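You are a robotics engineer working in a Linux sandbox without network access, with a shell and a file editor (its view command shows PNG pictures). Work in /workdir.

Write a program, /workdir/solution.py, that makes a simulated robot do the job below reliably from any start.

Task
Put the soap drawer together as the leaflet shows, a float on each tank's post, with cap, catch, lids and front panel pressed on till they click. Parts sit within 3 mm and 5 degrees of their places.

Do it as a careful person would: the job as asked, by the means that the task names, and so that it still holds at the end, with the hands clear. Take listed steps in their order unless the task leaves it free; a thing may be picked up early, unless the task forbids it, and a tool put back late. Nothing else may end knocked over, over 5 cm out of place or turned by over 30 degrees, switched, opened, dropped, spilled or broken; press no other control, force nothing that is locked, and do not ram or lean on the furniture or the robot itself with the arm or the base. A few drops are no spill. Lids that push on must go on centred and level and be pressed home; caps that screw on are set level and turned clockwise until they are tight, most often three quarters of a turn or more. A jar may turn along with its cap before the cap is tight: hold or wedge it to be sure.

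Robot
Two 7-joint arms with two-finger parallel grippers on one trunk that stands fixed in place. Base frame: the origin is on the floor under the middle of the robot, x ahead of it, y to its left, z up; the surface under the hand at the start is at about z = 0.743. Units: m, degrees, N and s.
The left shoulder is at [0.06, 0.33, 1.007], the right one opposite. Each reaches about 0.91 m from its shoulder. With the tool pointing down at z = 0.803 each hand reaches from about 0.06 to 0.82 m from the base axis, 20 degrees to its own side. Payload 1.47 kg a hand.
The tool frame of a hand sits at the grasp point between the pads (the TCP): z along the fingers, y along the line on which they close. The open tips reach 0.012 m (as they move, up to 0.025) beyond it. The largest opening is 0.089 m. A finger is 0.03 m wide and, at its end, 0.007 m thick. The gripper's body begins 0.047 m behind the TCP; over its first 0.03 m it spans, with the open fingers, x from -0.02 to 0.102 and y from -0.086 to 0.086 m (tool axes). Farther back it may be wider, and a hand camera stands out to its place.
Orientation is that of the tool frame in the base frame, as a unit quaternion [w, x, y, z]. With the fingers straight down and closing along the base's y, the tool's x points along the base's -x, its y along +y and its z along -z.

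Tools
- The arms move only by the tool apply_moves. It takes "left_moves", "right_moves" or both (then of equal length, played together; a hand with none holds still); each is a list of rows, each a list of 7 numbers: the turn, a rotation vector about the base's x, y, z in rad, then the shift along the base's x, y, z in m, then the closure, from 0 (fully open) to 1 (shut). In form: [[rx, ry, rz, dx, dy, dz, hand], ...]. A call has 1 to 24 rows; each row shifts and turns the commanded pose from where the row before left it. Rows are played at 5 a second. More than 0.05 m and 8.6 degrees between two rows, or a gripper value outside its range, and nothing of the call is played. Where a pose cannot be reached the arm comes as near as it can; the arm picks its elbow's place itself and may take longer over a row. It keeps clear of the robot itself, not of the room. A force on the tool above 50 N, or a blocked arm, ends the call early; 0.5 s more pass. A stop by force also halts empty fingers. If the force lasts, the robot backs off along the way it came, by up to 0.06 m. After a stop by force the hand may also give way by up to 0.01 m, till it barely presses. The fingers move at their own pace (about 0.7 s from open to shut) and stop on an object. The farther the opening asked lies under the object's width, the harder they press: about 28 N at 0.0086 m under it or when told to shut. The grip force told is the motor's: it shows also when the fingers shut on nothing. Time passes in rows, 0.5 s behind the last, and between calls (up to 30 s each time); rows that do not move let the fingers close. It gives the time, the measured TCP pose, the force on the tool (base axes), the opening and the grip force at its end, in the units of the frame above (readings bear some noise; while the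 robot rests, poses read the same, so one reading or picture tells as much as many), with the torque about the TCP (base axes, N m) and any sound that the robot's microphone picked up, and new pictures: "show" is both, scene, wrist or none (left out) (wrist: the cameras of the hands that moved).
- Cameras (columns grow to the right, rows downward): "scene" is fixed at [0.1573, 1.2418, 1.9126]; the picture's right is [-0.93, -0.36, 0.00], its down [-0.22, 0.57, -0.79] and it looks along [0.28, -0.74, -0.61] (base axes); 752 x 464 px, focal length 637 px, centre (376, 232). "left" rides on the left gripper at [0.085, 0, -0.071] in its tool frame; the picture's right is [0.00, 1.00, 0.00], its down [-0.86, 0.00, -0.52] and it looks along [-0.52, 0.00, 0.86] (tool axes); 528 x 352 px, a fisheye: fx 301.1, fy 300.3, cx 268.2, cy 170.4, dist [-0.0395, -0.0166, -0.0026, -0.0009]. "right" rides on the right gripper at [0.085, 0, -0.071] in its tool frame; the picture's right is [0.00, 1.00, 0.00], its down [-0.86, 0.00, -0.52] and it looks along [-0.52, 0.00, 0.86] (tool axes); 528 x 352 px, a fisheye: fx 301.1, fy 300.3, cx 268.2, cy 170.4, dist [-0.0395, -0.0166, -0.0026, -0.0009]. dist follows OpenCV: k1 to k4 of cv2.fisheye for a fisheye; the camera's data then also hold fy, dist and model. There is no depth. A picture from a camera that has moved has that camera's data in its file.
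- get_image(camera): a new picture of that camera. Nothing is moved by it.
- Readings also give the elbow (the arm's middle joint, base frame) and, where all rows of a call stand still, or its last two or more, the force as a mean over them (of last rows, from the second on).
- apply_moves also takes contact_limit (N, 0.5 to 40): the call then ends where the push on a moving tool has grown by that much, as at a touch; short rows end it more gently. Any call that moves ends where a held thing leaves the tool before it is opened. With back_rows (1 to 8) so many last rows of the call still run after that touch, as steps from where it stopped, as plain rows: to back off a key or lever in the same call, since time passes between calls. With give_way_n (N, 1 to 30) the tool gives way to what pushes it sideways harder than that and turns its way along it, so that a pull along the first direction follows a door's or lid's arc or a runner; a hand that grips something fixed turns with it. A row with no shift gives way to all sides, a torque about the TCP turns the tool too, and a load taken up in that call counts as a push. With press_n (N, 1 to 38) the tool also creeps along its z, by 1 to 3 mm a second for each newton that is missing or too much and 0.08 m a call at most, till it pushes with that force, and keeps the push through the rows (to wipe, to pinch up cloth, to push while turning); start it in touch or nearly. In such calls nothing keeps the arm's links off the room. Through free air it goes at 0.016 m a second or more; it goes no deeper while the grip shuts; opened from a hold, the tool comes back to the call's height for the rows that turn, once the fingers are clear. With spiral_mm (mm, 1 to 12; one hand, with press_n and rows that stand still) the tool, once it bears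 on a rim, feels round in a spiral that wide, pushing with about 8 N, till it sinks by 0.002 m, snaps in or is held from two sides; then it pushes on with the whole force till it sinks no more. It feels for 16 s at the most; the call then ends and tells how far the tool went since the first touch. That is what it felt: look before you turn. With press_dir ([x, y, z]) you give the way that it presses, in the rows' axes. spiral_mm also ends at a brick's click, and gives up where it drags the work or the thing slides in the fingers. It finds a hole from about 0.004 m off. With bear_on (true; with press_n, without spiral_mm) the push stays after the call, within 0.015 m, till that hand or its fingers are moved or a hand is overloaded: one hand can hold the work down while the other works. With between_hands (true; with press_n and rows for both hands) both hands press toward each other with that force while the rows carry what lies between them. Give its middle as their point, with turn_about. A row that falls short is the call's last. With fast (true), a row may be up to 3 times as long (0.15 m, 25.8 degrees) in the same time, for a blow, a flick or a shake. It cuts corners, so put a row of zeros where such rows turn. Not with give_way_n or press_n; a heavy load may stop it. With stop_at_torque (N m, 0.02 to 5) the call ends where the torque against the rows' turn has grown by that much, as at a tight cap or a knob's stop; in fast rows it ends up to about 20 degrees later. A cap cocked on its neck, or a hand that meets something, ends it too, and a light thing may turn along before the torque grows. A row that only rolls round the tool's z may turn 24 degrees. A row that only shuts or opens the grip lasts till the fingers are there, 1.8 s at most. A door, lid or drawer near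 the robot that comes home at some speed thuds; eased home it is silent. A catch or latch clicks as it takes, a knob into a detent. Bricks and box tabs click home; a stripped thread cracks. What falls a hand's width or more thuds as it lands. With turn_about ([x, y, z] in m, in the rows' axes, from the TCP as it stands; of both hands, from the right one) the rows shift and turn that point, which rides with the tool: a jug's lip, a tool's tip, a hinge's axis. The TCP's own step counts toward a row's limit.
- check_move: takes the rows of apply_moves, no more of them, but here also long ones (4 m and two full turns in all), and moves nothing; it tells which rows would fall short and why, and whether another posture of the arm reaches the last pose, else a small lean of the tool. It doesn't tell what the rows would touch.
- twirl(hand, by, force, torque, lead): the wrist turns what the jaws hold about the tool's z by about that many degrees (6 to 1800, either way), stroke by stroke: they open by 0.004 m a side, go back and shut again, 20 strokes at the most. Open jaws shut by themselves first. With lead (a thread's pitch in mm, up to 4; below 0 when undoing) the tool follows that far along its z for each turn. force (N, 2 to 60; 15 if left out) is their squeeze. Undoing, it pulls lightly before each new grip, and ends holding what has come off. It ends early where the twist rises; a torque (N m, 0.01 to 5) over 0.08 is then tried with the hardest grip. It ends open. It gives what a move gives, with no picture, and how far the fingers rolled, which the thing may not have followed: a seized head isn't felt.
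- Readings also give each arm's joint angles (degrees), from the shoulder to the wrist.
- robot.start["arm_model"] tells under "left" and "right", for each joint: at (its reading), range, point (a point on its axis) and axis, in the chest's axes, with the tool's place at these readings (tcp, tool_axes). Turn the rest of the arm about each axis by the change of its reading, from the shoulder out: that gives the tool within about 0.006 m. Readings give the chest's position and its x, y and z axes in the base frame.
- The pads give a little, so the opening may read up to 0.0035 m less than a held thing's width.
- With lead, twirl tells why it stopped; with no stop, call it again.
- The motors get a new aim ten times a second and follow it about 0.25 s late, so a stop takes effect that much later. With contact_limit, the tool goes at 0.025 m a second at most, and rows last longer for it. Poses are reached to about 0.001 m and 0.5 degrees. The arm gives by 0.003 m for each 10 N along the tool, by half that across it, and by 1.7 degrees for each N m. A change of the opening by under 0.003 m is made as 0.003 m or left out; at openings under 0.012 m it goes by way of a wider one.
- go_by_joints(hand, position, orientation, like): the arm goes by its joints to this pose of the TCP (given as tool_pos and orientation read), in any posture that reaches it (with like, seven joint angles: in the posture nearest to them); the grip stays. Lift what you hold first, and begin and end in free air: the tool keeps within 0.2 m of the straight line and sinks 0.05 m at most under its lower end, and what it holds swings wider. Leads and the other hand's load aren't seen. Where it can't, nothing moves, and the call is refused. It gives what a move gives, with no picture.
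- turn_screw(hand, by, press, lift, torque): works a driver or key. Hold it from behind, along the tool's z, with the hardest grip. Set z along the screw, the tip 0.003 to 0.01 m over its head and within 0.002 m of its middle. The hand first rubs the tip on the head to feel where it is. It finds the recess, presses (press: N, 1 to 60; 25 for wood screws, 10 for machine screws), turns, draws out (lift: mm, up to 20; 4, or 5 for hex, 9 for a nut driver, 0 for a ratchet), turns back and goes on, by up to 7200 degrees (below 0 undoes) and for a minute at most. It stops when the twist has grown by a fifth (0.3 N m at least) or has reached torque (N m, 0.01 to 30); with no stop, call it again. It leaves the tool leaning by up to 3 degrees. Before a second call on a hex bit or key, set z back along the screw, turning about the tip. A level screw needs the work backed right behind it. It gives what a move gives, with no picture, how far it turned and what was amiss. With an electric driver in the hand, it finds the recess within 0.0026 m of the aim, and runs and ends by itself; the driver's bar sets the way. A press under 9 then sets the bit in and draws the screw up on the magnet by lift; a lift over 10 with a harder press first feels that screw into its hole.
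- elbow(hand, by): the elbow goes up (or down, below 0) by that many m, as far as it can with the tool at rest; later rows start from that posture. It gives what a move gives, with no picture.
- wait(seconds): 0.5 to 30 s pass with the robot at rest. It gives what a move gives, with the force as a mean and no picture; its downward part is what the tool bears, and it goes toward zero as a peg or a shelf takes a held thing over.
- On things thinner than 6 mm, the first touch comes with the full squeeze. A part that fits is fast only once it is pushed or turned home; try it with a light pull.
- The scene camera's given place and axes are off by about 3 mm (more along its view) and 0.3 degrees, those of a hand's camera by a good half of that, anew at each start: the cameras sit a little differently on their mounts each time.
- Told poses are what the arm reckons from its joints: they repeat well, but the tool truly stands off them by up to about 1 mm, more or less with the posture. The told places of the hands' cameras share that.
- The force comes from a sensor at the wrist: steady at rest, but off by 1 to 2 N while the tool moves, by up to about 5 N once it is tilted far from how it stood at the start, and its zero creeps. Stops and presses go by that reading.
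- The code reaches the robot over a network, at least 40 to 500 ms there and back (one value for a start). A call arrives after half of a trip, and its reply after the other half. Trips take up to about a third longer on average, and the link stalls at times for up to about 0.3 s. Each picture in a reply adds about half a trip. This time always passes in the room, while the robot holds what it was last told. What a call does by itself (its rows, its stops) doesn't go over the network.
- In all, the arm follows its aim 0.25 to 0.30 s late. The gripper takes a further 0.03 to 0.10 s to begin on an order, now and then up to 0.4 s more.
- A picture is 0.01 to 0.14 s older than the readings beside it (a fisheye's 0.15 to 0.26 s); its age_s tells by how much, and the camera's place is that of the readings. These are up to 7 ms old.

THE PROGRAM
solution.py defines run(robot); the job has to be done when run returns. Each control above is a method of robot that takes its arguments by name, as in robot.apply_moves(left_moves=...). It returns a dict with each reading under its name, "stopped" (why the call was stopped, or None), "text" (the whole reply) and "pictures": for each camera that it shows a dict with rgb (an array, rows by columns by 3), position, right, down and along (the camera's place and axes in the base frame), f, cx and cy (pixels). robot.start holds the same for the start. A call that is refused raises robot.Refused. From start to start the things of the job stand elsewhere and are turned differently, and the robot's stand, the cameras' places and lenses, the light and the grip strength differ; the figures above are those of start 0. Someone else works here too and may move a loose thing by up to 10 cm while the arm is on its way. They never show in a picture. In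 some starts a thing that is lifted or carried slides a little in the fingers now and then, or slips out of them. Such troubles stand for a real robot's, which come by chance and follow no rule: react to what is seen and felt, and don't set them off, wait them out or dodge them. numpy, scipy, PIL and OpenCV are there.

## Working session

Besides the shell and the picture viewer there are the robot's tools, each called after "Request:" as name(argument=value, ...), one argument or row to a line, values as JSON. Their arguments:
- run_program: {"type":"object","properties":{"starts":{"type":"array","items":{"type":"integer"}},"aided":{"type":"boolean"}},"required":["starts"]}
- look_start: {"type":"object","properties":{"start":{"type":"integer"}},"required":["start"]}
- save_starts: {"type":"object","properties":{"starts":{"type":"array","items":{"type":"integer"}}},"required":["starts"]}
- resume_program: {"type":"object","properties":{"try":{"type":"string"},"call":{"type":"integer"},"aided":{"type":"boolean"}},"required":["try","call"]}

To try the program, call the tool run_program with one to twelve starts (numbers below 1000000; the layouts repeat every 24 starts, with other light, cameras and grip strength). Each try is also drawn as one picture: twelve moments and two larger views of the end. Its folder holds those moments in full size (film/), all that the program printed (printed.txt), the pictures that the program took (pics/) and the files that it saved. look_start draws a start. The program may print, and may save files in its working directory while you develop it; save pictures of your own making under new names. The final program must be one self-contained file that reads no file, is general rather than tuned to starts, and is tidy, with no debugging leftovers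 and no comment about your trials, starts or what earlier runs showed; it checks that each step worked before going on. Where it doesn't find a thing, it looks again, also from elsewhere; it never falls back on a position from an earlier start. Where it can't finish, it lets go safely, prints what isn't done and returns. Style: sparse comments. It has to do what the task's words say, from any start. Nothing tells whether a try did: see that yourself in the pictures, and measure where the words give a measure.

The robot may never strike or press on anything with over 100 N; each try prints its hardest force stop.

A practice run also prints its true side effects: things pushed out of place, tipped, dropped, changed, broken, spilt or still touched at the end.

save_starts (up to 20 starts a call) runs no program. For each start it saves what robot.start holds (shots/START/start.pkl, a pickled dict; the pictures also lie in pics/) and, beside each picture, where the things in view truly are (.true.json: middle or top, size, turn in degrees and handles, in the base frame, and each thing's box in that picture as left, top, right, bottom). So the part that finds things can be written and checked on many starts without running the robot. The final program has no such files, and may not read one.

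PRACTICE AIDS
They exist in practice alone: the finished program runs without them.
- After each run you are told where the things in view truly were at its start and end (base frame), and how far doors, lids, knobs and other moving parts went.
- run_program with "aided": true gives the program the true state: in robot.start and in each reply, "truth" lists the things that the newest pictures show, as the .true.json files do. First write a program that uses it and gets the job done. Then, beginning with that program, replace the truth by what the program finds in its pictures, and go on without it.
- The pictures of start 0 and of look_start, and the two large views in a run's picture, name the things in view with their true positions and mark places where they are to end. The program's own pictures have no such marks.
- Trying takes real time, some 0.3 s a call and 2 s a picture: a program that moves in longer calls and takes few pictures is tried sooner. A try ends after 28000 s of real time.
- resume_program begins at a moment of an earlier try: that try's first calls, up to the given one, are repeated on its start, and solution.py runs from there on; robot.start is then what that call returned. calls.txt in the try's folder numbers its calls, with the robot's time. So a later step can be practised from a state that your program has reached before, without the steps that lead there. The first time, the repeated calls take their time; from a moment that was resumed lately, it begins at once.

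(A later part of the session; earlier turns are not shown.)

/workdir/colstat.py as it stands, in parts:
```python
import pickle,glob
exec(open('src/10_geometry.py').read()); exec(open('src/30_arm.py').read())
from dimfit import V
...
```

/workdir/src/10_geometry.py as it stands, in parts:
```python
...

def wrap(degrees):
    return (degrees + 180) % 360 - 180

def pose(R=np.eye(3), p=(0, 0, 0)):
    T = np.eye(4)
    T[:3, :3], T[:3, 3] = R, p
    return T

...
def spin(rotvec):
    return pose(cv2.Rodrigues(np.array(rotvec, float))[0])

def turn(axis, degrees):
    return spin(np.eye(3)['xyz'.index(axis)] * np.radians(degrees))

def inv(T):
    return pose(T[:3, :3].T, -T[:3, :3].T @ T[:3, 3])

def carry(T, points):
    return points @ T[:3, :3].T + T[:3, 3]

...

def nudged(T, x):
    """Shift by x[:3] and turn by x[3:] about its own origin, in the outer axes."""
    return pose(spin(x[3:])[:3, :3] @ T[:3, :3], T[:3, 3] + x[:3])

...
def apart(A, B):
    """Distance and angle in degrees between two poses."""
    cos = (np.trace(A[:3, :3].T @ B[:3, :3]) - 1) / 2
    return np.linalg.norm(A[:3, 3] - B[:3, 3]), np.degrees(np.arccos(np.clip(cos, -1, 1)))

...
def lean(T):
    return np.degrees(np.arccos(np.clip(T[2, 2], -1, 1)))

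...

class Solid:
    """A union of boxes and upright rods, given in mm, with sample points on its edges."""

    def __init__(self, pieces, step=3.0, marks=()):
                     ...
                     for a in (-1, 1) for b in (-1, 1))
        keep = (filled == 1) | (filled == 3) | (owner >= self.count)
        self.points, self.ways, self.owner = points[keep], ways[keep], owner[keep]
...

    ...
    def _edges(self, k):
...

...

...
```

View /workdir/v/m.png

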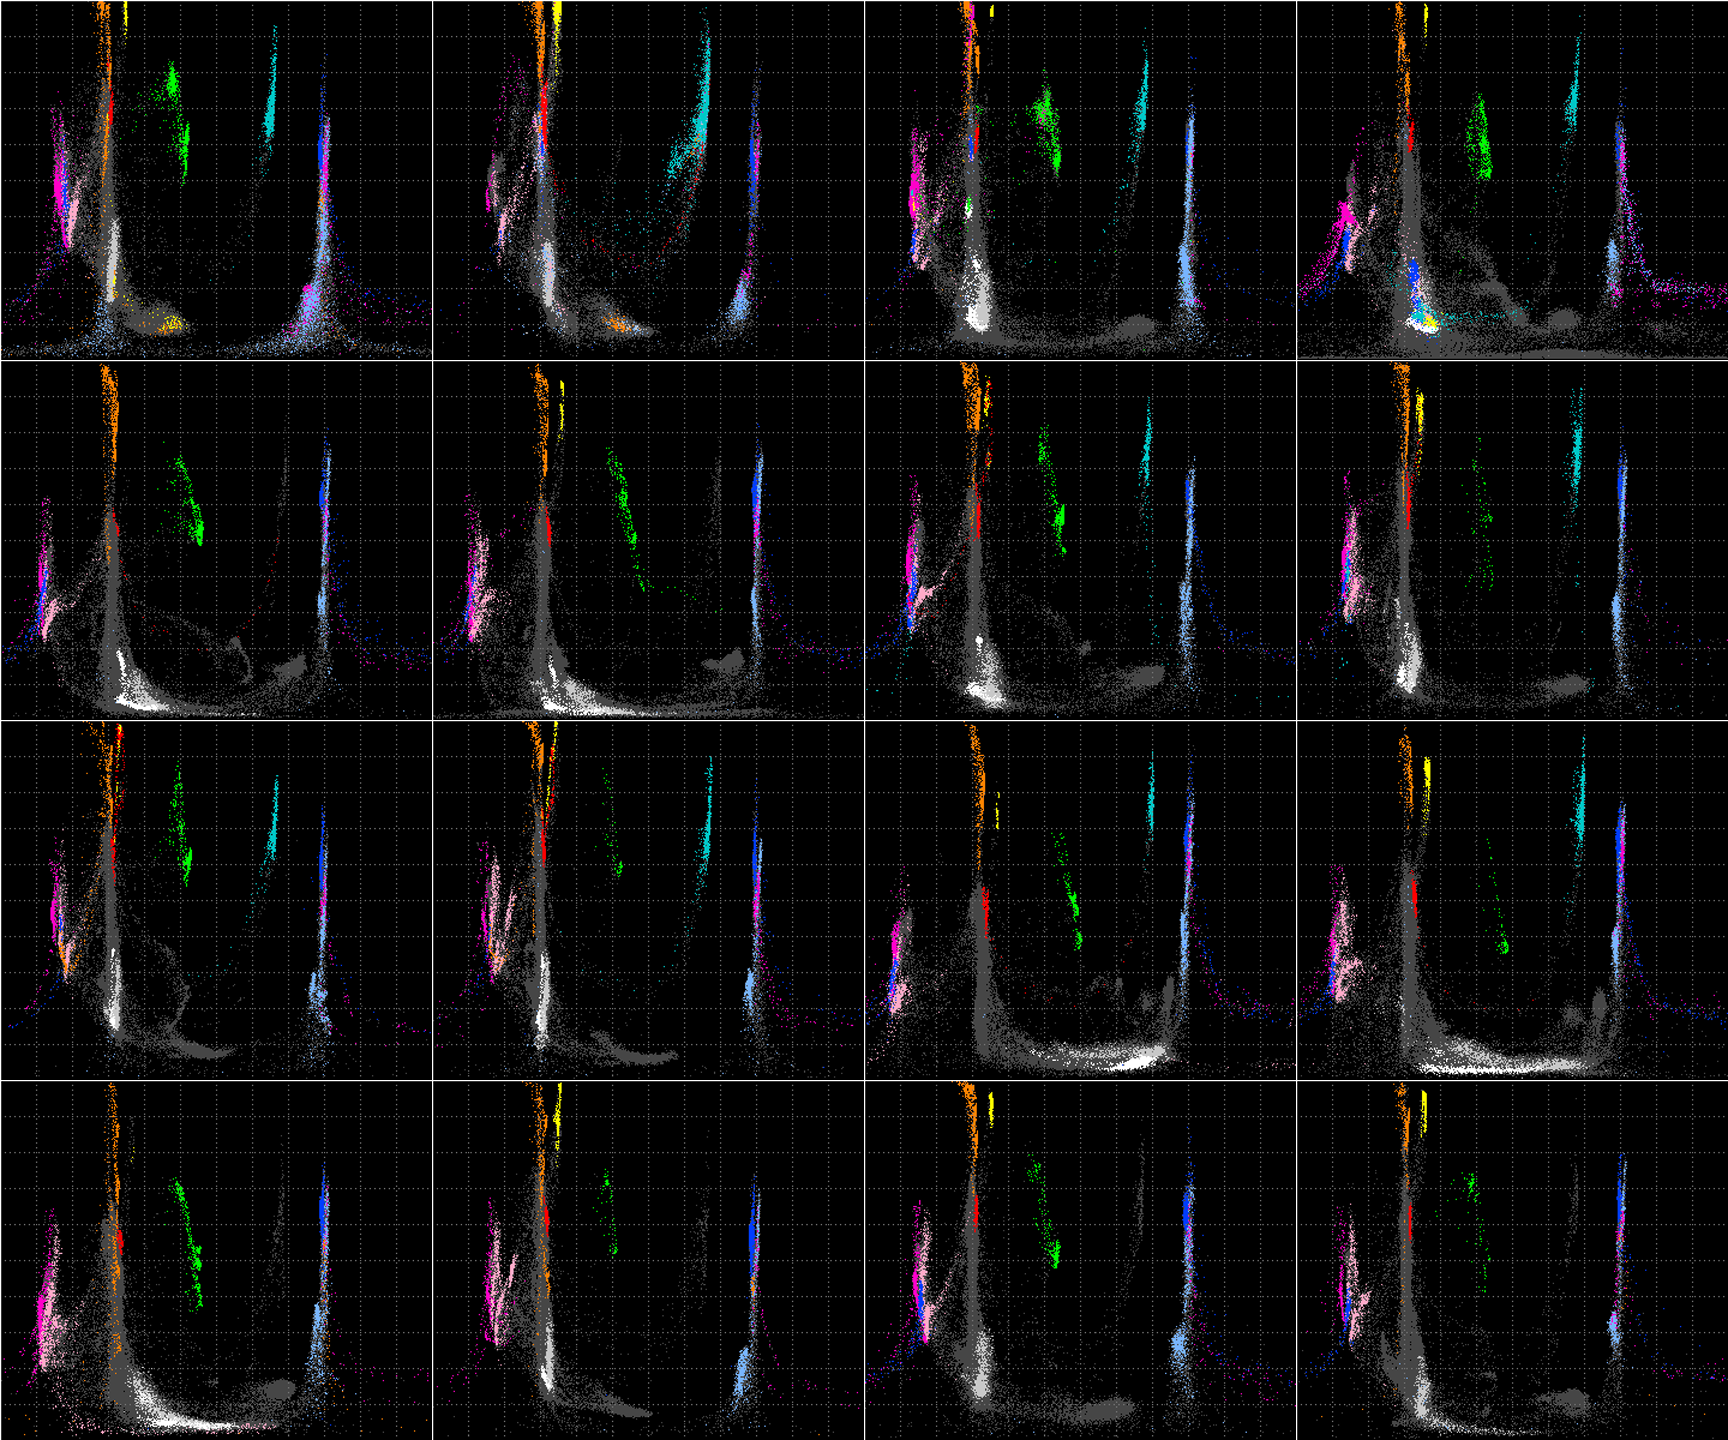

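```bash
cd /workdir && python3 - <<'EOF'
s=open('src/10_geometry.py').read()
a=s.index("    def depth(self"); b=s.index("    def outline(self")
s=s[:a]+'''    def depth(self, eye, rays, grow=0.0):
        """How far each unit ray from the eye goes till it meets the solid."""
        eye, rays = np.moveaxis(eye, -1, 0).astype(np.float32), np.moveaxis(rays, -1, 0).astype(np.float32, 'C')
        slope = 1 / np.where(rays == 0, np.float32(1e-9), rays)
        nearest = np.full(rays.shape[1:], np.inf, np.float32)
        for k in range(self.count):
            half = (self.half[k] + grow).tolist()
            o = [eye[i] - float(self.mid[k, i]) for i in range(3)]
            spans = [(-o[i] * slope[i], half[i] * np.abs(slope[i])) for i in range(2 * self.round[k], 3)]
            if self.round[k]:
                flat = rays[0] ** 2 + rays[1] ** 2 + 1e-12
                chord = flat * half[0] ** 2 - (rays[0] * o[1] - rays[1] * o[0]) ** 2
                spans.append((-(rays[0] * o[0] + rays[1] * o[1]) / flat, np.sign(chord) * np.sqrt(np.abs(chord)) / flat))
            enter = functools.reduce(np.maximum, [middle - width for middle, width in spans])
            leave = functools.reduce(np.minimum, [middle + width for middle, width in spans])
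            nearest = np.where((enter < leave) & (leave > 0), np.minimum(nearest, enter), nearest)
        return nearest

'''+s[b:]
s=s.replace('''def wrap(degrees):''','''def ramp(value, low, high):
    return np.clip((value - low) / (high - low), 0, 1)


def grid(*axes):
    return np.stack(np.meshgrid(*axes, indexing='ij'), -1).reshape(-1, len(axes))


def wrap(degrees):''')
s=s.replace('''def pose(R=np.eye(3), p=(0, 0, 0)):
    T = np.eye(4)
    T[:3, :3], T[:3, 3] = R, p
    return T''','''def pose(R=np.eye(3), p=(0, 0, 0)):
    T = np.zeros(np.broadcast_shapes(R.shape[:-2], np.shape(p)[:-1]) + (4, 4))
    T[..., :3, :3], T[..., :3, 3], T[..., 3, 3] = R, p, 1
    return T''')
s=s.replace('''    return pose(cv2.Rodrigues(np.array(rotvec, float))[0])''','''    return pose(Rotation.from_rotvec(rotvec).as_matrix())''')
s=s.replace('''    return spin(np.eye(3)['xyz'.index(axis)] * np.radians(degrees))''','''    return spin(np.multiply.outer(np.radians(degrees), np.eye(3)['xyz'.index(axis)]))


def about(point, T):
    return pose(p=point) @ T @ pose(p=-np.asarray(point))''')
s=s.replace('''    return pose(T[:3, :3].T, -T[:3, :3].T @ T[:3, 3])''','''    return np.linalg.inv(T)''')
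s=s.replace('''    return points @ T[:3, :3].T + T[:3, 3]''','''    place = T[:3, 3] if T.ndim == 2 else T[..., None, :3, 3]
    return points @ np.swapaxes(T[..., :3, :3], -1, -2) + place''')
s=s.replace('''def nudged(T, x):
    """Shift by x[:3] and turn by x[3:] about its own origin, in the outer axes."""
    return pose(spin(x[3:])[:3, :3] @ T[:3, :3], T[:3, 3] + x[:3])''','''def nudge(x, pivot=(0, 0, 0)):
    """A turn by x[3:] about the pivot and a shift by x[:3]."""
    return moved(about(pivot, spin(x[..., 3:])), x[..., :3])''')
s=s.replace('''    cos = (np.trace(A[:3, :3].T @ B[:3, :3]) - 1) / 2
    return np.linalg.norm(A[:3, 3] - B[:3, 3]), np.degrees(np.arccos(np.clip(cos, -1, 1)))''','''    cos = ((A[..., :3, :3] * B[..., :3, :3]).sum((-1, -2)) - 1) / 2
    return np.linalg.norm(A[..., :3, 3] - B[..., :3, 3], axis=-1), np.degrees(np.arccos(np.clip(cos, -1, 1)))''')
s=s.replace('''np.clip(T[2, 2], -1, 1)''','''np.clip(T[..., 2, 2], -1, 1)''')
s=s.replace('''        keep = (filled == 1) | (filled == 3) | (owner >= self.count)
        self.points, self.ways, self.owner = points[keep], ways[keep], owner[keep]
        self.sharp = filled[keep] != 3
''','''        keep = (filled == 1) | (owner >= self.count)
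        keep = np.flatnonzero(keep)[np.unique(points[keep].round(6), axis=0, return_index=True)[1]]
        self.points, self.ways = points[keep], ways[keep]
''')
s=s.replace('''        levels = (-1, 1) if self.half[k, 2] else (1,)
''','').replace("for z in levels:","for z in (-1, 1):").replace("itertools.product((-1, 1), levels)","itertools.product((-1, 1), repeat=2)")
a=s.index("    def outline(self")
s=s[:a]+'''    def outline(self, eye):
        """The edge points seen from the eye, and the directions of their edges."""
        found = [(self.points, self.ways)]
        for k in np.flatnonzero(self.round[:self.count]):
            o, r = (eye - self.mid[k])[:2], self.half[k, 0]
            if np.linalg.norm(o) > 1.05 * r:
                for a in np.arctan2(o[1], o[0]) + np.array([-1, 1]) * np.arccos(r / np.linalg.norm(o)):
                    line = self.mid[k] + r * np.array([np.cos(a), np.sin(a), 0]) + self._along(k, 2)
                    found.append((line, 0 * line + UP))
        points, ways = map(np.concatenate, zip(*found))
        seen = self.depth(eye, unit(points - eye), -0.1 * MM) > np.linalg.norm(points - eye, axis=1)
        return points[seen], ways[seen]
'''
s=s.replace('''class Solid:
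    """A union of boxes and upright rods, given in mm, with sample points on its edges."""''','''def pair(x0, x1, *rest):
    return [box(x0, x1, *rest), box(-x0, -x1, *rest)]


class Solid:
    """A union of boxes and upright rods, given in mm, with sample points on its edges and on flat marks."""''')
open('src/10_geometry.py','w').write(s)
EOF
cat > src/20_parts.py <<'EOF'


# ---------------------------------------------------------------- the parts
# Each part's frame has its origin in the middle of its underside, y toward the back of the drawer.

ONE = np.eye(4)[None]
HALF_TURN = turn('z', [0, 180])
ROUND = turn('z', np.arange(0, 360, 15))
FLIPS = np.array([np.eye(4)] + [turn(axis, 180) for axis in 'zxy'])
FACES = np.r_[turn('x', [0, 90, -90, 180]), turn('y', [90, -90])]


class Kind:
    """solid: all its edges; hull: its coloured outline; rests: how it can lie on a table, upright first;
    same: turns that change nothing; twins: turns that change only details;
    handles: (piece, axis along which the fingers close, how unwelcome)."""

    def __init__(self, pieces, hull=None, marks=(), rests=ONE, same=ONE, twins=ONE, handles=(), clicks=False):
        self.hull = Solid(hull or pieces, 6.0)
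        self.solid = Solid(pieces, 1.5 + 20 * self.hull.radius, marks)
        self.centre, self.radius = self.hull.centre, self.hull.radius
        self.same, self.twins = same, about(self.centre, twins)
        self.handles, self.clicks = handles, clicks
        self.rests = np.array([self.grounded(R @ shift(*-self.centre), 0) for R in rests])

    def grounded(self, T, level):
        return moved(T, UP * (level - carry(T, self.solid.points)[:, 2].min()))


FLOOR, RIM = 4.3, 42.2
DRAWER = Kind(
    [box(-93, 93, -112, 112, 0, FLOOR), box(-93, 93, 109, 112, 0, RIM), box(-93, 93, -87.7, -85.1, 0, RIM),
     box(-39, 39, 42.2, 45, 0, RIM), rod(0, 77, 4.75, 0, 29.5), box(53.2, 87, 82.4, 110, 0, 36),
     box(65.1, 75.1, 90.5, 100.5, 30, 48)]
    + pair(90.1, 93, -87.7, 112, 0, RIM) + pair(37.2, 39.9, -87, 111, 0, RIM)
    + pair(38, 92, 67.2, 70, 0, 22) + pair(38, 57.8, 67.2, 70, 0, RIM) + pair(72.1, 92, 67.2, 70, 0, RIM)
    + pair(46.1, 64.2, -102.8, -96.8, 0, 34) + pair(32, 38, -12.75, -9.5, 0, 41.5) + pair(32, 38, -5.9, -2.55, 0, 41.5),
    hull=[box(-93, 93, -112, 112, 0, FLOOR), box(-93, 93, -87.7, 112, 0, RIM)],
    marks=pair(49.2, 81, -57.6, 42.3, FLOOR, FLOOR),
    handles=[(box(-20, 20, 42.2, 45, 22, RIM), 1, 0)] + [(wall, 0, 0.3) for wall in pair(90.1, 93, -30, 50, 22, RIM)]
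    + [(box(-20, 20, 109, 112, 22, RIM), 1, 0.6), (box(-20, 20, -87.7, -85.1, 22, RIM), 1, 0.6)])
CAP = Kind(
    [rod(0, 0, 11.6, 0, 35), rod(0, 0, 21, 34.3, 37), rod(0, 0, 7.5, 36, 52)],
    rests=turn('x', [0, 74.7, 132, 180]), same=ROUND, clicks=True,
    handles=[(rod(0, 0, 7.5, 37, 52), 0, 0), (rod(0, 0, 11.6, 0, 34), 0, 0.3)])
CATCH = Kind(
    [box(-13, 13, -12, 12, 0, 19)], marks=[box(-5, 5, -5, 5, 0, 0)],
    rests=FACES, same=HALF_TURN, twins=np.r_[FACES, turn('z', 90) @ FACES].transpose(0, 2, 1), clicks=True,
    handles=[(box(-13, 13, -12, 12, 0, 19), axis, 0) for axis in range(3)])
FLAP = Kind(
    [box(-36.5, 36.5, -1.3, 1.3, 0, 45), box(-14, 14, -3, 3, 44, 60)],
    rests=turn('x', [0, 88]), same=HALF_TURN,
    handles=[(box(-14, 14, -3, 3, 45, 60), 1, 0), (box(-14, 14, -3, 3, 45, 60), 0, 0.6),
             (box(-36.5, 36.5, -1.3, 1.3, 0, 45), 0, 1.5), (box(-14, 14, -1.3, 1.3, 0, 60), 2, 2)])
TANK_BODY = box(-24.5, 24.5, -75.5, 75.5, 0, 58)
TANK_SIDES = pair(22.3, 24.5, -75.5, 75.5, 0, 58)
TANK_ENDS = [box(-24.5, 24.5, s * 73.3, s * 75.5, 0, 58) for s in (-1, 1)]
TANK = Kind(
    [box(-24.5, 24.5, -75.5, 75.5, 0, 2.5), rod(0, 35, 3, 1, 42.7), box(-5, 5, 75, 87.5, 20, 29)] + TANK_SIDES + TANK_ENDS,
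    hull=[TANK_BODY], rests=turn('y', [0, 90, -90, 180]), twins=FLIPS,
    handles=[(TANK_BODY, 0, 0), (TANK_BODY, 2, 2)] + [(wall, 0, 2.5) for wall in TANK_SIDES]
    + [(wall, 1, 2.5) for wall in TANK_ENDS])
FLOAT = Kind(
    [rod(0, 0, 14, 0, 18)], marks=[rod(0, 0, 4.2, 0, 18)], rests=turn('x', [0, 90, 180]),
    same=np.r_[ROUND, about((0, 0, 9 * MM), turn('x', 180)) @ ROUND],
    handles=[(rod(0, 0, 14, 0, 18), 0, 0)])
LID_PLATE, LID_KNOB = box(-24.5, 24.5, -75.5, 75.5, 6, 8.7), rod(0, 0, 15.5, 8, 22)
LID = Kind(
    [box(-22, 22, -73, 73, 0, 7), LID_PLATE, LID_KNOB], rests=turn('y', [0, 180]), same=HALF_TURN, clicks=True,
    handles=[(LID_KNOB, 0, 0), (LID_PLATE, 0, 2)])
PANEL_BODY = box(-103, 103, -10.2, 10.2, 0, 70)
PANEL = Kind(
    [PANEL_BODY], marks=[box(-55, 55, -10.2, -10.2, 12, 34)] + pair(45.5, 64.5, -3.5, 3.5, 0, 0),
    rests=turn('x', [0, 90, -90, 180]), twins=FLIPS, clicks=True,
    handles=[(PANEL_BODY, 1, 0), (PANEL_BODY, 2, 0.5)])
STAND = Kind([box(-50, 50, -27, 27, 0, 16)])
LEAFLET = Kind([box(-210, 210, 0, 5, 0, 297)])

MAT = 3 * MM
SLOT_FLOOR = 4 * MM
LEAFLET_LEAN = turn('x', -27)

# name, kind, colour, place in the drawer (mm), in the leaflet's order
STEPS = [
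    ('siphon cap', CAP, 'teal', (0, 77, FLOOR)),
    ('release catch', CATCH, 'green', (70.1, 95.5, 36)),
    ('powder flap', FLAP, 'yellow', (0, -7.7, FLOOR)),
    ('blue tank', TANK, 'blue', (-65, -8.9, FLOOR)),
    ('pink tank', TANK, 'pink', (65, -8.9, FLOOR)),
    ('float of the blue tank', FLOAT, 'orange', (-65, 26.1, FLOOR + 2.5)),
    ('float of the pink tank', FLOAT, 'orange', (65, 26.1, FLOOR + 2.5)),
    ('blue lid', LID, 'blue', (-65, -8.9, FLOOR + 52)),
    ('pink lid', LID, 'pink', (65, -8.9, FLOOR + 52)),
    ('front panel', PANEL, 'white', (0, -99.8, FLOOR)),
]


class Thing:
    def __init__(self, name, kind, colour, place=None):
        self.name, self.kind, self.colour = name, kind, colour
        self.place = None if place is None else shift(*np.multiply(place, MM))
        self.pose = None

    @property
    def centre(self):
        return carry(self.pose, self.kind.centre)
EOF
cat > src/40_vision.py <<'EOF'


# ---------------------------------------------------------------- pictures

HUES = {'pink': (338, 30, 0.15), 'blue': (220, 22, 0.27), 'teal': (172, 22, 0.45), 'green': (105, 35, 0.35),
        'yellow': (53, 12, None), 'orange': (29, 13, None)}
ON_TABLE = np.array([50 * MM, 50 * MM, 0.3 * MM, 0.001, 0.001, 1.0])
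ANYHOW = np.array([50 * MM, 50 * MM, 50 * MM, 1.0, 1.0, 1.0])
FAR, NEAR = (12, 8, 5, 3, 2, 2), (5, 3, 2, 2)


class Camera:
    """What is learnt about a hand's camera: how it sits on its mount, and its colour cast."""

    def __init__(self):
        self.mount, self.white = np.eye(4), np.ones(3, np.float32)

    def balance(self, views):
        pixels = np.concatenate([view.image[:300].reshape(-1, 3) for view in views if view.camera is self])
        pixels = pixels[pixels.max(1) < 235]
        white = np.median(pixels[np.argsort(-pixels.min(1))[:len(pixels) // 50]], axis=0)
        self.white = white / white[1]


def sample(image, uv):
    flat = uv.reshape(len(uv), -1, 2).astype(np.float32)
    return cv2.remap(image, flat, None, cv2.INTER_LINEAR).reshape(uv.shape[:-1] + image.shape[2:])


class View:
    def __init__(self, picture, camera, hands):
        self.picture, self.camera, self.hands = picture, camera, hands
        axes = np.array([picture['right'], picture['down'], picture['along']]).T
        self.told = pose(Rotation.from_matrix(axes).as_matrix(), picture['position'])
        self.image = cv2.GaussianBlur(picture['rgb'].astype(np.float32), (0, 0), 0.7)
        self.size = np.array(self.image.shape[1::-1])
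        self.masks = {}

    @property
    def pose(self):
        return self.told @ self.camera.mount

    @property
    def eye(self):
        return self.pose[:3, 3]

    def _bend(self, angle):
        return angle * np.polyval([*self.picture['dist'][::-1], 1], angle * angle)

    def project(self, points):
        p, c = self.picture, carry(inv(self.pose), points)
        r = np.hypot(c[..., 0], c[..., 1]) + 1e-9
        scale = self._bend(np.minimum(np.arctan2(r, c[..., 2]), 1.35)) / r
        return c[..., :2] * scale[..., None] * [p['f'], p['fy']] + [p['cx'], p['cy']]

    def covers(self, uv, border=4):
        within = (uv > border) & (uv < self.size - 1 - border)
        return within[..., 0] & within[..., 1] & (np.hypot(*np.moveaxis(uv - self.size / 2, -1, 0)) < 280)

    def depth(self, rays, things):
        """How far rays go till they meet a hand or one of the things."""
        solids = [(*hand, 1.0 * MM) for hand in self.hands] + [(t.kind.solid, t.pose, -0.2 * MM) for t in things]
        nearest, eye = np.full(len(rays), np.inf), self.eye
        for solid, T, grow in solids:
            met = np.linalg.norm(np.cross(rays, carry(T, solid.centre) - eye), axis=1) < solid.radius + 2 * MM
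            if met.any():
                nearest[met] = np.minimum(nearest[met], solid.depth(carry(inv(T), eye), rays[met] @ T[:3, :3], grow))
        return nearest

    def sees(self, points, things=(), border=4):
        far = np.linalg.norm(points - self.eye, axis=1)
        return self.covers(self.project(points), border) & (self.depth(unit(points - self.eye), things) > far - MM)

    def mask(self, colour):
        """How surely each pixel has the colour, from 0 to 1; 'lit' is any colour that can be told."""
        if not self.masks:
            hue, saturation, value = cv2.split(cv2.cvtColor(self.image / self.camera.white, cv2.COLOR_RGB2HSV))
            lit = self.masks['lit'] = ramp(value, 22, 40)
            warm = np.abs(hue - 32) < 14
            wood = np.percentile(np.append(saturation[warm & (value > 60)], 0.6), 75)
            for name, (middle, width, least) in HUES.items():
                least = least or wood + (0.5 if name == 'orange' else 0.1) * (1 - wood)
                self.masks[name] = (ramp(np.abs(wrap(hue - middle)), width + 2.5, width - 2.5)
                                    * ramp(saturation, least - 0.06, least + 0.06) * lit).astype(np.float32)
            most = 0.11 + 0.17 * ramp(np.abs(wrap(hue - 35)), 70, 30)
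            self.masks['white'] = ramp(saturation, most + 0.04, most - 0.04) * ramp(value, 45, 65)
        return self.masks[colour]


class Edges:
    """A solid's edges measured in a view, by a search of reach pixels to each side."""

    def __init__(self, view, solid, hull, colour, T, reach, things):
        eye = carry(inv(T), view.eye)
        points, ways = solid.outline(eye)
        sight = points - eye
        pixel = unit(np.cross(ways, sight)) * np.linalg.norm(sight, axis=1, keepdims=True) / view.picture['f']
        before, after = (np.isfinite(hull.depth(eye, unit(sight + s * pixel))) for s in (-0.7, 0.7))
        rim = before != after
        pixel[after] *= -1
        keep = view.sees(carry(T, points), things, reach + 4) & (rim | (reach < 4))
        keep &= np.abs(dot(ways, unit(sight))) < 0.97
        self.points, self.rim = carry(T, points[keep]), rim[keep]
        self.miss = self.weight = np.zeros(keep.sum())
        self.slope = np.zeros((keep.sum(), 3))
        if keep.any():
            self._measure(view, view.mask(colour), ways[keep] @ T[:3, :3].T, pixel[keep] @ T[:3, :3].T, reach)

    def _measure(self, view, mask, ways, outward, reach):
        uv = view.project(self.points)
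        flow = (view.project(self.points[:, None] + 1e-5 * np.eye(3)) - uv[:, None]) / 1e-5
        along = unit(np.einsum('nk,nkj->nj', ways, flow))
        normal = along[:, ::-1] * [-1, 1]
        normal *= np.sign(dot(normal, np.einsum('nk,nkj->nj', outward, flow)))[:, None]
        self.slope = dot(flow, normal[:, None])
        steps = np.arange(-reach - 3, reach + 3.1, 0.5)
        line = uv[:, None] + steps[:, None] * normal[:, None]
        tone = sum(sample(view.image, line + a * along[:, None]) for a in (-2, -1, 0, 1, 2)) / 5
        contrast = np.linalg.norm(tone[:, 6:-4] - tone[:, 4:-6], axis=2) / np.sqrt(tone[:, 5:-5].mean(2) / 128 + 0.1)
        colour = sample(mask, line)
        inside, outside = (colour[:, :-12] + colour[:, 3:-9]) / 2, (colour[:, 12:] + colour[:, 9:-3]) / 2
        fitting = np.where(self.rim[:, None], (0.05 + 0.95 * inside) * (1 - 0.75 * outside), 0.5)
        low, here, high, steps = contrast[:, :-2], contrast[:, 1:-1], contrast[:, 2:], steps[6:-6]
        weight = ((here >= low) & (here > high)) * ramp(here, 2.5, 9) * fitting
        best = np.arange(len(uv)), (weight * here ** 0.3 * np.exp(-1.2 * (steps / reach) ** 2)).argmax(1)
        self.miss = steps[best[1]] + np.clip(0.25 * (low - high)[best] / np.minimum(low - 2 * here + high, -1e-6)[best], -1, 1)
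        self.weight = weight[best]

    def pull(self, pivot, axes):
        """How the edges move across themselves, in pixels, with a shift and a turn in these axes."""
        return np.c_[self.slope @ axes, np.cross(self.points - pivot, self.slope) @ axes]


def robust_step(pull, miss, weight, reach, sigma, gone):
    """The step that best removes the misses, held back by a prior; and what is known of it."""
    step, prior = np.zeros(len(sigma)), 1 / sigma ** 2
    for width in (1.0, 0.6, 0.35, 0.3):
        w = 0.7 * weight / (1 + ((miss - pull @ step) / (width * reach)) ** 2) ** 2
        information = pull.T @ (pull * w[:, None]) + np.diag(prior)
        step = np.linalg.solve(information, pull.T @ (w * miss) - prior * gone)
    return step, information


class Fit:
    """A thing's pose fitted to its edges. sigma is the freedom it has, in the axes of frame.
    match is the share of its outline that was found, merit adds up the evidence of all edges."""

    def __init__(self, thing, T, views, things, sigma=ON_TABLE, reaches=NEAR, frame=None):
        kind = thing.kind
        frame = pose(p=carry(T, kind.centre)) if frame is None else frame
        others = [other for other in things if other is not thing]
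        gone = np.zeros(6)
        for reach in reaches:
            found = [Edges(view, kind.solid, kind.hull, thing.colour, T, reach, others) for view in views]
            pull = np.concatenate([edges.pull(frame[:3, 3], frame[:3, :3]) for edges in found])
            miss, weight, rim = (np.concatenate([getattr(e, name) for e in found]) for name in ('miss', 'weight', 'rim'))
            step, information = robust_step(pull, miss, weight, reach, sigma, gone)
            T, gone = frame @ nudge(step) @ inv(frame) @ T, gone + step
        hit = ramp(np.abs(miss - pull @ step), 1.8, 0.8) * ramp(weight, 0.03, 0.25)
        self.pose, self.seen = T, rim.sum()
        self.match = hit[rim].sum() / (rim.sum() + 2)
        self.merit = (hit - 0.5).sum()
        self.spread = np.sqrt(np.diag(np.linalg.inv(information)))


def best_twin(thing, T, views, things, sigma):
    """The best fit among the poses that look nearly alike, and by how much it wins."""
    level = carry(T, thing.kind.solid.points)[:, 2].min()
    fits = sorted((Fit(thing, thing.kind.grounded(T @ twin, level), views, things, sigma) for twin in thing.kind.twins),
                  key=lambda fit: -fit.merit)
    rivals = [fit.merit for fit in fits if apart(fits[0].pose @ thing.kind.same, fit.pose)[1].min() > 30]
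    return fits[0], fits[0].merit - max(rivals, default=-np.inf)


def calibrate(drawer, views, things):
    """Fit the drawer's pose and the mounts of both cameras to views from several sides."""
    cameras = list(dict.fromkeys(view.camera for view in views))
    sigma = np.r_[ANYHOW, np.tile([1.5 * MM, 1.5 * MM, 3 * MM, 0.004, 0.004, 0.004], len(cameras)),
                  np.tile([0.4 * MM] * 3 + [0.001] * 3, len(views))]
    gone = np.zeros((len(sigma) // 6, 6))
    others = [thing for thing in things if thing is not drawer]
    for reach in (7, 5, 3, 3, 2, 2):
        rows = []
        for k, view in enumerate(views):
            own = 1 + len(cameras) + k
            edges = Edges(view, DRAWER.solid, DRAWER.hull, 'white', nudge(gone[own], view.eye) @ drawer.pose, reach, others)
            pull = np.zeros((len(edges.miss),) + gone.shape)
            pull[:, 0], pull[:, own] = edges.pull(drawer.centre, np.eye(3)), edges.pull(view.eye, np.eye(3))
            pull[:, 1 + cameras.index(view.camera)] = -edges.pull(view.eye, view.pose[:3, :3])
            rows.append((pull.reshape(-1, len(sigma)), edges.miss, edges.weight))
        step = robust_step(*map(np.concatenate, zip(*rows)), reach, sigma, gone.ravel())[0].reshape(-1, 6)
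        drawer.pose, gone = nudge(step[0], drawer.centre) @ drawer.pose, gone + step
        for camera, x in zip(cameras, step[1:]):
            camera.mount = camera.mount @ nudge(x)
    return gone


# ---------------------------------------------------------------- finding things

class Cloud:
    """The space over the table in cells, coloured by the views."""
    CELL = np.array([5, 5, 12]) * MM
    SHAPE = (190, 350, 9)

    def __init__(self, views, table):
        self.views, self.corner = views, np.array([0.22, -0.78, table + 6 * MM])
        cells = self.corner + grid(*map(np.arange, self.SHAPE)).reshape(*self.SHAPE, 3) * self.CELL
        self.pixels = [view.project(cells).astype(np.float32) for view in views]
        self.filled = {}

    def share(self, colour):
        for name in {colour, 'lit'} - set(self.filled):
            self.filled[name] = sum(sample(view.mask(name), uv) for view, uv in zip(self.views, self.pixels))
        return self.filled[colour] / (self.filled['lit'] + 0.3)

    def mean(self, colour, poses, points):
        cells = ((carry(poses, points) - self.corner) / self.CELL + 0.5).astype(int)
        return self.share(colour).ravel()[np.ravel_multi_index(np.moveaxis(cells, -1, 0), self.SHAPE, 'clip')].mean(-1)

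    def peaks(self, colour, radius):
        density = cv2.GaussianBlur(self.share(colour), (0, 0), 0.25 * radius / self.CELL[0])
        for _ in range(40):
            cell = np.unravel_index(density.argmax(), self.SHAPE)
            if density[cell] < 0.06:
                break
            yield self.corner + np.array(cell) * self.CELL
            r = int(0.7 * radius / self.CELL[0]) + 2
            density[max(cell[0] - r, 0):cell[0] + r + 1, max(cell[1] - r, 0):cell[1] + r + 1] = 0


RANDOM = np.random.default_rng(0)


def climb(score, poses, centre, sigma, keep, rounds=8, brood=14):
    """Improve the best few of the poses by ever smaller random steps; best first, with their scores."""
    poses = poses[np.argsort(-np.concatenate([score(poses[i:i + 400]) for i in range(0, len(poses), 400)]))[:keep]]
    for size in np.geomspace(1, 0.15, rounds):
        steps = RANDOM.normal(size=(len(poses), brood, 6)) * sigma * size
        steps[:, 0] = 0
        parents = np.repeat(poses, brood, axis=0)
        young = nudge(steps.reshape(-1, 6), carry(parents, centre[None])[:, 0]) @ parents
        scores = score(young).reshape(-1, brood)
        poses = young[np.arange(len(poses)) * brood + scores.argmax(1)]
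    order = np.argsort(-scores.max(1))
    return poses[order], scores.max(1)[order]


def find_pattern(cloud, table, pattern, xs, ys, yaws, keep):
    """Level poses at which groups of points (weight, colour, mm) have their colours."""
    shares = {colour: cloud.share(colour).ravel() for _, colour, _ in pattern}

    def score(poses):
        return sum(weight * shares[colour][cloud.index(carry(poses, points * MM))].mean(-1)
                   for weight, colour, points in pattern)

    poses = (pose(p=grid(xs, ys, [table]))[:, None] @ turn('z', yaws)).reshape(-1, 4, 4)
    return climb(score, poses, np.zeros(3), np.array([8 * MM, 8 * MM, 0, 0, 0, 0.08]), keep)[0]


def find_drawer(drawer, cloud, table, things):
    span = np.linspace(-80, 80, 5)
    pattern = [(0.5, colour, grid([x - 8, x + 8], [-50, -8, 35], [8])) for colour, x in (('blue', -65), ('pink', 65))]
    pattern += [(1, 'white', np.r_[grid([-88, 0, 88], span + 12, [40]), grid(span, [-85, 70, 106], [40])]),
                (-1, 'white', np.r_[grid([-106, 106], span + 12, [25]), grid(span, [-120, 125], [25])])]
    fits = []
    for T in find_pattern(cloud, table + MAT, pattern, np.arange(0.4, 0.9, 0.02), np.arange(-0.4, 0.6, 0.02),
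                          np.arange(0, 360, 12), 40):
        if len(fits) < 4 and all(apart(T, fit.pose)[0] > 0.03 or apart(T, fit.pose)[1] > 20 for fit in fits):
            fits.append(Fit(drawer, T, cloud.views, things, ON_TABLE + [0, 0, 0.02, 0, 0, 0], FAR))
    return max(fits, key=lambda fit: fit.merit)


def find_leaflet(cloud, table, drawer):
    span = np.linspace(-200, 200, 9)
    pattern = [(1, 'white', carry(LEAFLET_LEAN, grid(span, [0], [12, 50, 95]))), (-0.6, 'white', grid(span, [-14], [0])),
               (-0.4, 'white', carry(LEAFLET_LEAN, grid([-225, 225], [0], [12, 50, 95])))]
    x, y, _ = drawer.centre
    return find_pattern(cloud, table, pattern, x + np.arange(0.1, 0.4, 0.015), y + np.arange(-0.3, 0.3, 0.02),
                        np.arange(-125, -54, 5), 10)[0] @ LEAFLET_LEAN


class Shadow:
    """Rays of the views round a seed point, weighted by whether they show a thing's colour."""

    def __init__(self, thing, views, seed, things):
        others = [other for other in things if other is not thing]
        radius, self.hull, rows = 1.35 * thing.kind.radius + 12 * MM, thing.kind.hull, []
        for view in views:
            ahead = unit(seed - view.eye)
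            across = unit(np.cross(ahead, view.pose[:3, 1]))
            sheet = grid(*[np.linspace(-radius, radius, 61)] * 2) @ [across, np.cross(ahead, across)] + seed
            uv, rays = view.project(sheet), unit(sheet - view.eye)
            colour = sample(view.mask(thing.colour), uv)
            alike = np.isfinite(view.depth(rays, [other for other in others if other.colour == thing.colour]))
            weight = (colour * (2 - alike) - sample(view.mask('lit'), uv)) * view.covers(uv)
            chance = cv2.GaussianBlur(np.maximum(weight, 0).reshape(61, 61), (0, 0), 2).ravel()
            chance = np.minimum(chance + 0.03, 0.45) * (np.abs(weight) > 0.1) * min(1, 2 / len(views))
            pick = np.diff(np.cumsum(chance).astype(int), prepend=0) > 0
            rows.append((0 * rays[pick] + view.eye, rays[pick], weight[pick] / chance[pick], view.depth(rays[pick], others)))
        self.eyes, self.rays, self.weight, self.blocked = map(np.concatenate, zip(*rows))

    def __call__(self, poses):
        depth = self.hull.depth(carry(inv(poses), self.eyes), self.rays @ poses[:, :3, :3])
        return (depth < self.blocked + 3 * MM) @ self.weight


def find_part(thing, views, seed, things, table, anyhow):
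    """The best fit of a part near the seed: at rest on the table, or lying anyhow."""
    kind, score = thing.kind, Shadow(thing, views, seed, things)
    if score.weight.clip(0).sum() < 20:
        return None
    wander = 0.15 * kind.radius + 2 * MM
    found = []
    for k, rest in enumerate(kind.rests):
        places = seed + RANDOM.normal(size=(300, 3)) * wander
        if anyhow:
            poses = pose(Rotation.random(len(places), RANDOM).as_matrix(), places) @ shift(*-kind.centre)
            sigma = np.array([wander] * 3 + [0.5] * 3) / 2
        else:
            places[:, 2] = table + (SLOT_FLOOR if kind is FLAP and k == 0 else 0)
            poses = pose(p=places) @ turn('z', RANDOM.uniform(0, 360, len(places))) @ rest
            sigma = np.array([wander, wander, 0, 0, 0, 0.5]) / 2
        found += [max(zip(*climb(score, poses, kind.centre, sigma, 4, 16 if anyhow else 7)), key=lambda f: f[1])]
    top = max(value for _, value in found)
    fits = [Fit(thing, T, views, things, ANYHOW if anyhow else resting(kind, T), FAR[1:])
            for T, value in found if value > max(0.7 * top, 0)]
    return max(fits, key=lambda fit: fit.merit, default=None)


def resting(kind, T):
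    return ON_TABLE + [0, 0, 0, 0.04, 0.04, 0] if kind is FLAP and lean(T) < 20 else ON_TABLE
EOF
python3 - <<'EOF'
s=open('/workdir/src/40_vision.py').read()
s=s.replace('''    def mean(self, colour, poses, points):
        cells = ((carry(poses, points) - self.corner) / self.CELL + 0.5).astype(int)
        return self.share(colour).ravel()[np.ravel_multi_index(np.moveaxis(cells, -1, 0), self.SHAPE, 'clip')].mean(-1)
''','''    def index(self, points):
        cells = ((points - self.corner) / self.CELL + 0.5).astype(int)
        return np.ravel_multi_index(np.moveaxis(cells, -1, 0), self.SHAPE, 'clip')
''')
open('/workdir/src/40_vision.py','w').write(s)
s=open('/workdir/src/30_arm.py').read()
s=s.replace('''@functools.cache
def hand_points(gap, play=0.0):
    return np.r_[Solid(hand_pieces(gap, play)[:4], 4.0).points, hand_solid(gap, play).points]
''','''@functools.cache
def fingers_solid(gap):
    return Solid(hand_pieces(gap)[:10], 30.0)


@functools.cache
def hand_points(gap, play=0.0):
    return np.r_[Solid(hand_pieces(gap, play)[:4], 4.0).points, hand_solid(gap, play).points]
''')
open('/workdir/src/30_arm.py','w').write(s)
EOF
cat > dev.py <<'EOF'
import glob,pickle,sys,time
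for _f in sorted(glob.glob('/workdir/src/[0-9]*.py')): exec(compile(open(_f).read(),_f,'exec'))
from mont import mont
TRUE={'drawer':'soap drawer','siphon cap':'siphon cap','release catch':'release catch','powder flap':'powder flap','blue tank':'blue detergent tank','pink tank':'pink softener tank','float of the blue tank':'tank float','float of the pink tank':'tank float','blue lid':'blue tank lid','pink lid':'pink tank lid','front panel':'drawer front panel','leaflet':'leaflet'}
def err(t,truths,T=None):
    T=t.pose if T is None else T
    c=carry(T,t.kind.solid.centre); cand=[u for u in truths if u['name']==TRUE[t.name]]
    if not cand: return ''
    u=min(cand,key=lambda u:np.linalg.norm(c-u['centre'])); per=360/len(t.kind.same)
    return f"{((c-u['centre'])*1000).round(1)} {((heading(T)-u['yaw']+per/2)%per-per/2)*(per>20):.1f} tilt {lean(T):.0f}/{u['tilt']}"
def overlay(v,things,sc=1,crop=False):
    im=cv2.resize(np.ascontiguousarray(v.picture['rgb'][...,::-1]),None,fx=sc,fy=sc,interpolation=cv2.INTER_CUBIC)
    for t in things:
        if t.pose is None: continue
        P=carry(t.pose,t.kind.solid.outline(carry(inv(t.pose),v.eye))[0]); P=P[v.sees(P,[o for o in things if o is not t and o.pose is not None])]
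        uv=np.round((v.project(P)+0.5)*sc-0.5).astype(int); im[uv[:,1],uv[:,0]]=(0,0,255) if t.colour not in('pink','orange') else (0,255,0)
    return im
EOF
cat > t_survey.py <<'EOF'
from dev import *
ims=[]
for f in sorted(glob.glob(sys.argv[1])):
    P=pickle.load(open(f+'/my_pics.pkl','rb')); cams={h:Camera() for h in HANDS}; truths=[u for p in P for u in p['truth']]
    views=[View(p,cams[p['cam']],[(fingers_solid(round(p['gap'],3)),p['tool'])]) for p in P]
    sv=[v for v in views if v.picture['tag']=='survey']; sv=sv[:1]+sv[2:]
    for c in cams.values(): c.balance(sv)
    t0=time.time(); cloud=Cloud(sv,0.743); t1=time.time()
    drawer=Thing('drawer',DRAWER,'white'); fit=find_drawer(drawer,cloud,0.743,[]); drawer.pose=fit.pose; t2=time.time()
    print(f,[c.white.round(2) for c in cams.values()],'drawer',err(drawer,truths),round(fit.match,2),round(fit.merit),'t',round(t1-t0,1),round(t2-t1,1))
    gone=calibrate(drawer,views,[]); print('  cal',err(drawer,truths),[(np.r_[g[:3]*1000,np.degrees(g[3:])].round(2)) for g in gone[1:3]],np.r_[gone[3:,:3].std(0)*1000,np.degrees(gone[3:,3:].std(0))].round(2),round(time.time()-t2,1))
    table=drawer.pose[2,3]-MAT; leaflet=Thing('leaflet',LEAFLET,'white'); leaflet.pose=find_leaflet(cloud,table,drawer); things=[drawer,leaflet]
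    for step in STEPS:
        t=Thing(*step); t0=time.time(); n=0; log=[]
        for seed in cloud.peaks(t.colour,t.kind.radius):
            if any(o.kind.hull.distance(carry(inv(o.pose),seed))<0.012 for o in things if o.colour==t.colour): continue
            q=carry(inv(leaflet.pose),seed)
            if q[1]>-0.015 and abs(q[0])<0.23 or seed[0]>1.02: continue
            fit=find_part(t,sv,seed,things,table,False); n+=1; log.append(fit and round(float(fit.match),2))
            if fit and fit.match>0.7:
                fit,lead=best_twin(t,fit.pose,sv,things,resting(t.kind,fit.pose)); t.pose=fit.pose; things.append(t); break
            if n>5: break
        print('   ',t.name[:14].ljust(14),log,*(() if t.pose is None else (err(t,truths),round(lead,1))),'t',round(time.time()-t0,1))
    ims+=[overlay(sv[i],things) for i in (1,2,3)]
cv2.imwrite('v/m.png',mont(ims,3))
EOF
python3 t_survey.py 'runs/007*'
```

```text
runs/007_start24 [array([1.01, 1.  , 0.96], dtype=float32), array([1.  , 1.  , 0.97], dtype=float32)] drawer [0.7 0.6 1.4] -0.3 tilt 0/0 0.93 1331 t 0.2 0.6
  cal [-0.1  0.5  0.8] -0.2 tilt 0/0 [array([-0.02,  1.72,  1.38,  0.03,  0.07, -0.11]), array([-1.5 ,  1.24, -0.02,  0.11,  0.18, -0.12])] [0.15 0.2  0.19 0.02 0.02 0.01] 0.5
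    siphon cap     [0.69, 0.41, None, 0.69] t 0.3
    release catch  [0.93] [-0.2  0.9  0.4] 0.4 tilt 0/0 38.3 t 0.5
    powder flap    [0.85] [ 1.3 -0.3  0.8] 0.1 tilt 2/3 inf t 0.1
    blue tank      [0.76] [-0.2  0.2  1.2] 0.1 tilt 0/0 97.7 t 0.5
    pink tank      [0.89] [0.5 0.5 1.6] -0.2 tilt 0/0 53.8 t 0.4
    float of the b [0.86] [0.1 1.1 0.9] -0.0 tilt 0/0 inf t 0.2
    float of the p [0.27, None, None, None, None, None] t 0.1
    blue lid       [0.98] [0.4 0.4 0.6] 0.1 tilt 0/0 inf t 0.2
    pink lid       [0.94] [-0.4 -0.   1.4] 0.2 tilt 0/0 inf t 0.2
    front panel    [0.17, 0.28, 0.06, 0.4, 0.51, 0.73] [ 2.0500e+01 -1.0013e+03  8.0000e-01] 93.6 tilt 0/0 0.0 t 1.0
runs/007_start26 [array([1.03, 1.  , 0.95], dtype=float32), array([1.06, 1.  , 0.92], dtype=float32)] drawer [ 0.2 -0.4 -1.2] 0.7 tilt 0/0 0.72 793 t 0.2 0.6
  cal [ 0.1 -0.3 -0.1] 0.4 tilt 0/0 [array([ 0.92,  0.55, -1.53,  0.06, -0.06, -0.13]), array([-1.7 ,  2.55, -2.15, -0.13,  0.18, -0.14])] [0.08 0.16 0.23 0.02 0.01 0.01] 0.4
    siphon cap     [0.98] [-1.2  0.4 -0.3] 0.0 tilt 0/0 inf t 0.2
    release catch  [0.92] [-0.7  0.5 -0.7] -0.2 tilt 0/0 36.4 t 0.5
    powder flap    [0.85] [-0.4  0.4 -0.1] -0.7 tilt 3/3 inf t 0.1
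    blue tank      [0.74] [ 0.3 -0.6 -0. ] -0.1 tilt 0/0 55.0 t 0.5
    pink tank      [0.98] [-0.7 -0.7  0.9] 0.3 tilt 0/0 60.2 t 0.4
    float of the b [0.96] [-0.4  0.3 -0.2] 0.0 tilt 180/0 inf t 0.2
    float of the p [0.92] [ 0.1 -0.9 -0.1] -0.0 tilt 0/0 inf t 0.1
    blue lid       [0.99] [-0.2  0.1  0.1] -0.6 tilt 0/0 inf t 0.2
    pink lid       [0.95] [ 0.  -0.2 -0. ] -0.2 tilt 0/0 inf t 0.2
    front panel    [0.26, 0.17, 0.37, 0.34, 0.35, 0.41] t 0.9
runs/007_start31 [array([1.07, 1.  , 0.9 ], dtype=float32), array([1.09, 1.  , 0.91], dtype=float32)] drawer [-2.1  2.3 -0.8] 0.0 tilt 0/0 0.77 1102 t 0.2 0.6
  cal [-0.1 -0.6 -0.3] 0.3 tilt 0/0 [array([ 2.07, -2.59, -0.93, -0.14,  0.08, -0.25]), array([ 0.08,  3.07,  3.24, -0.06,  0.13, -0.05])] [0.1  0.16 0.16 0.02 0.01 0.01] 0.4
    siphon cap     [0.98] [-0.5 -1.1 -0.5] 0.0 tilt 0/0 inf t 0.2
    release catch  [0.94] [-0.2 -0.8 -0.8] 0.9 tilt 0/0 24.9 t 0.5
    powder flap    [0.81] [-1.  -1.3 -0.3] 0.5 tilt 3/3 inf t 0.1
    blue tank      [0.82] [-0.7 -0.2  0. ] -0.4 tilt 0/0 87.4 t 0.4
    pink tank      [0.95] [-1.  -0.9  0.6] -0.1 tilt 0/0 70.4 t 0.4
    float of the b [0.9] [-1.2 -0.6 -0.3] -0.0 tilt 0/0 inf t 0.2
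    float of the p [None, 0.41, None, None, None, None] t 0.1
    blue lid       [0.97] [-1.5 -1.  -0.1] -0.1 tilt 0/0 inf t 0.2
    pink lid       [0.93] [-0.   0.1 -0.6] 0.5 tilt 0/0 inf t 0.2
    front panel    [0.46, 0.14, 0.34, 0.43, 0.35, 0.35] t 0.9
runs/007_start33 [array([0.97, 1.  , 0.97], dtype=float32), array([1.05, 1.  , 0.95], dtype=float32)] drawer [-0.1  0.5 -2.2] -0.4 tilt 0/0 0.8 1064 t 0.2 0.6
  cal [0.1 0.6 0.3] -0.2 tilt 0/0 [array([ 0.34,  1.27, -2.16,  0.02, -0.02, -0.3 ]), array([-1.5 ,  0.32,  1.09,  0.08, -0.08, -0.02])] [0.18 0.17 0.18 0.02 0.02 0.01] 0.4
    siphon cap     [0.97] [0.1 0.5 0. ] -0.0 tilt 0/0 inf t 0.2
    release catch  [0.89] [-0.9  0.3 -0.1] -0.1 tilt 0/0 37.6 t 0.5
    powder flap    [0.89] [ 1.8 -0.6  0.3] -0.1 tilt 1/3 inf t 0.1
    blue tank      [0.88] [-0.6  1.3  1.3] 0.4 tilt 0/0 96.4 t 0.5
    pink tank      [0.97] [-0.4  0.3  1. ] -0.3 tilt 0/0 63.2 t 0.4
    float of the b [0.94] [-0.1  0.8  0.3] -0.0 tilt 0/0 inf t 0.2
    float of the p [0.95] [-0.2 -0.5  0.3] 0.0 tilt 0/0 inf t 0.1
    blue lid       [0.98] [0.3 0.  0.4] 0.2 tilt 0/0 inf t 0.2
    pink lid       [0.97] [-1.   1.3  0.5] 0.2 tilt 0/0 inf t 0.2
    front panel    [0.12, 0.14, 0.37, 0.3, 0.38, 0.37] t 1.0
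runs/007_start40 [array([0.98, 1.  , 0.95], dtype=float32), array([1.08, 1.  , 0.88], dtype=float32)] drawer [-0.7  0.  -0.7] 0.5 tilt 0/0 0.79 1167 t 0.2 0.6
  cal [-0.6  0.1 -0. ] 0.4 tilt 0/0 [array([ 0.83,  0.12, -1.53,  0.03, -0.12, -0.01]), array([-1.42,  3.13,  0.43,  0.05,  0.17,  0.03])] [0.12 0.18 0.12 0.02 0.01 0.01] 0.4
    siphon cap     [0.68, 0.22, None, None] t 0.3
    release catch  [0.89] [-0.9  0.4 -0.4] -0.3 tilt 0/0 17.9 t 0.5
    powder flap    [0.87] [-0.7 -0.4 -0. ] -0.5 tilt 2/3 inf t 0.1
    blue tank      [0.3, 0.48, 0.54, 0.21, 0.26, 0.33] t 1.0
    pink tank      [0.91] [-0.3 -0.1  1.3] -0.6 tilt 0/0 93.9 t 0.5
    float of the b [0.87] [-0.8 -0.2  0. ] 0.0 tilt 180/0 inf t 0.1
    float of the p [None, None, None, None, None, None] t 0.1
    blue lid       [0.98] [-0.9 -0.1  0.2] 0.0 tilt 0/0 inf t 0.2
    pink lid       [0.89] [-0.2 -0.1  0. ] -0.2 tilt 0/0 inf t 0.2
    front panel    [0.14, 0.21, 0.65, 0.23, 0.22, 0.22] t 0.9
runs/007_start47 [array([1.06, 1.  , 0.91], dtype=float32), array([1.04, 1.  , 0.92], dtype=float32)] drawer [1.1 1.4 0.6] 0.6 tilt 0/0 0.96 1520 t 0.2 0.6
  cal [-0.5  0.2 -0.2] 0.5 tilt 0/0 [array([ 1.15,  0.15,  1.16, -0.14,  0.05,  0.06]), array([ 0.15,  0.69, -1.06, -0.03,  0.04, -0.14])] [0.14 0.14 0.13 0.02 0.01 0.01] 0.4
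    siphon cap     [0.88] [-0.5 -0.7 -0.2] 0.0 tilt 75/75 inf t 0.2
    release catch  [0.9] [-0.6  0.4 -0.7] 0.6 tilt 0/0 11.6 t 0.4
    powder flap    [0.88] [ 0.9 -0.7 -0. ] -0.4 tilt 2/3 inf t 0.1
    blue tank      [0.67, 0.23, 0.67, 0.16, 0.68, 0.34] t 1.3
    pink tank      [0.95] [-0.4 -0.8  1.2] -0.6 tilt 0/0 85.1 t 0.4
    float of the b [0.96] [ 0.  -0.8 -0.1] 0.0 tilt 0/0 inf t 0.2
    float of the p [0.91] [-0.2 -0.  -0.2] 0.0 tilt 0/0 inf t 0.1
    blue lid       [0.57, 0.92] [-0.6 -0.5 -0.4] 0.4 tilt 0/0 inf t 0.3
    pink lid       [0.87] [-0.1  0.3 -0.2] 0.0 tilt 0/0 inf t 0.1
    front panel    [0.13, 0.16, 0.2, 0.22, 0.2, 0.09] t 1.0
```

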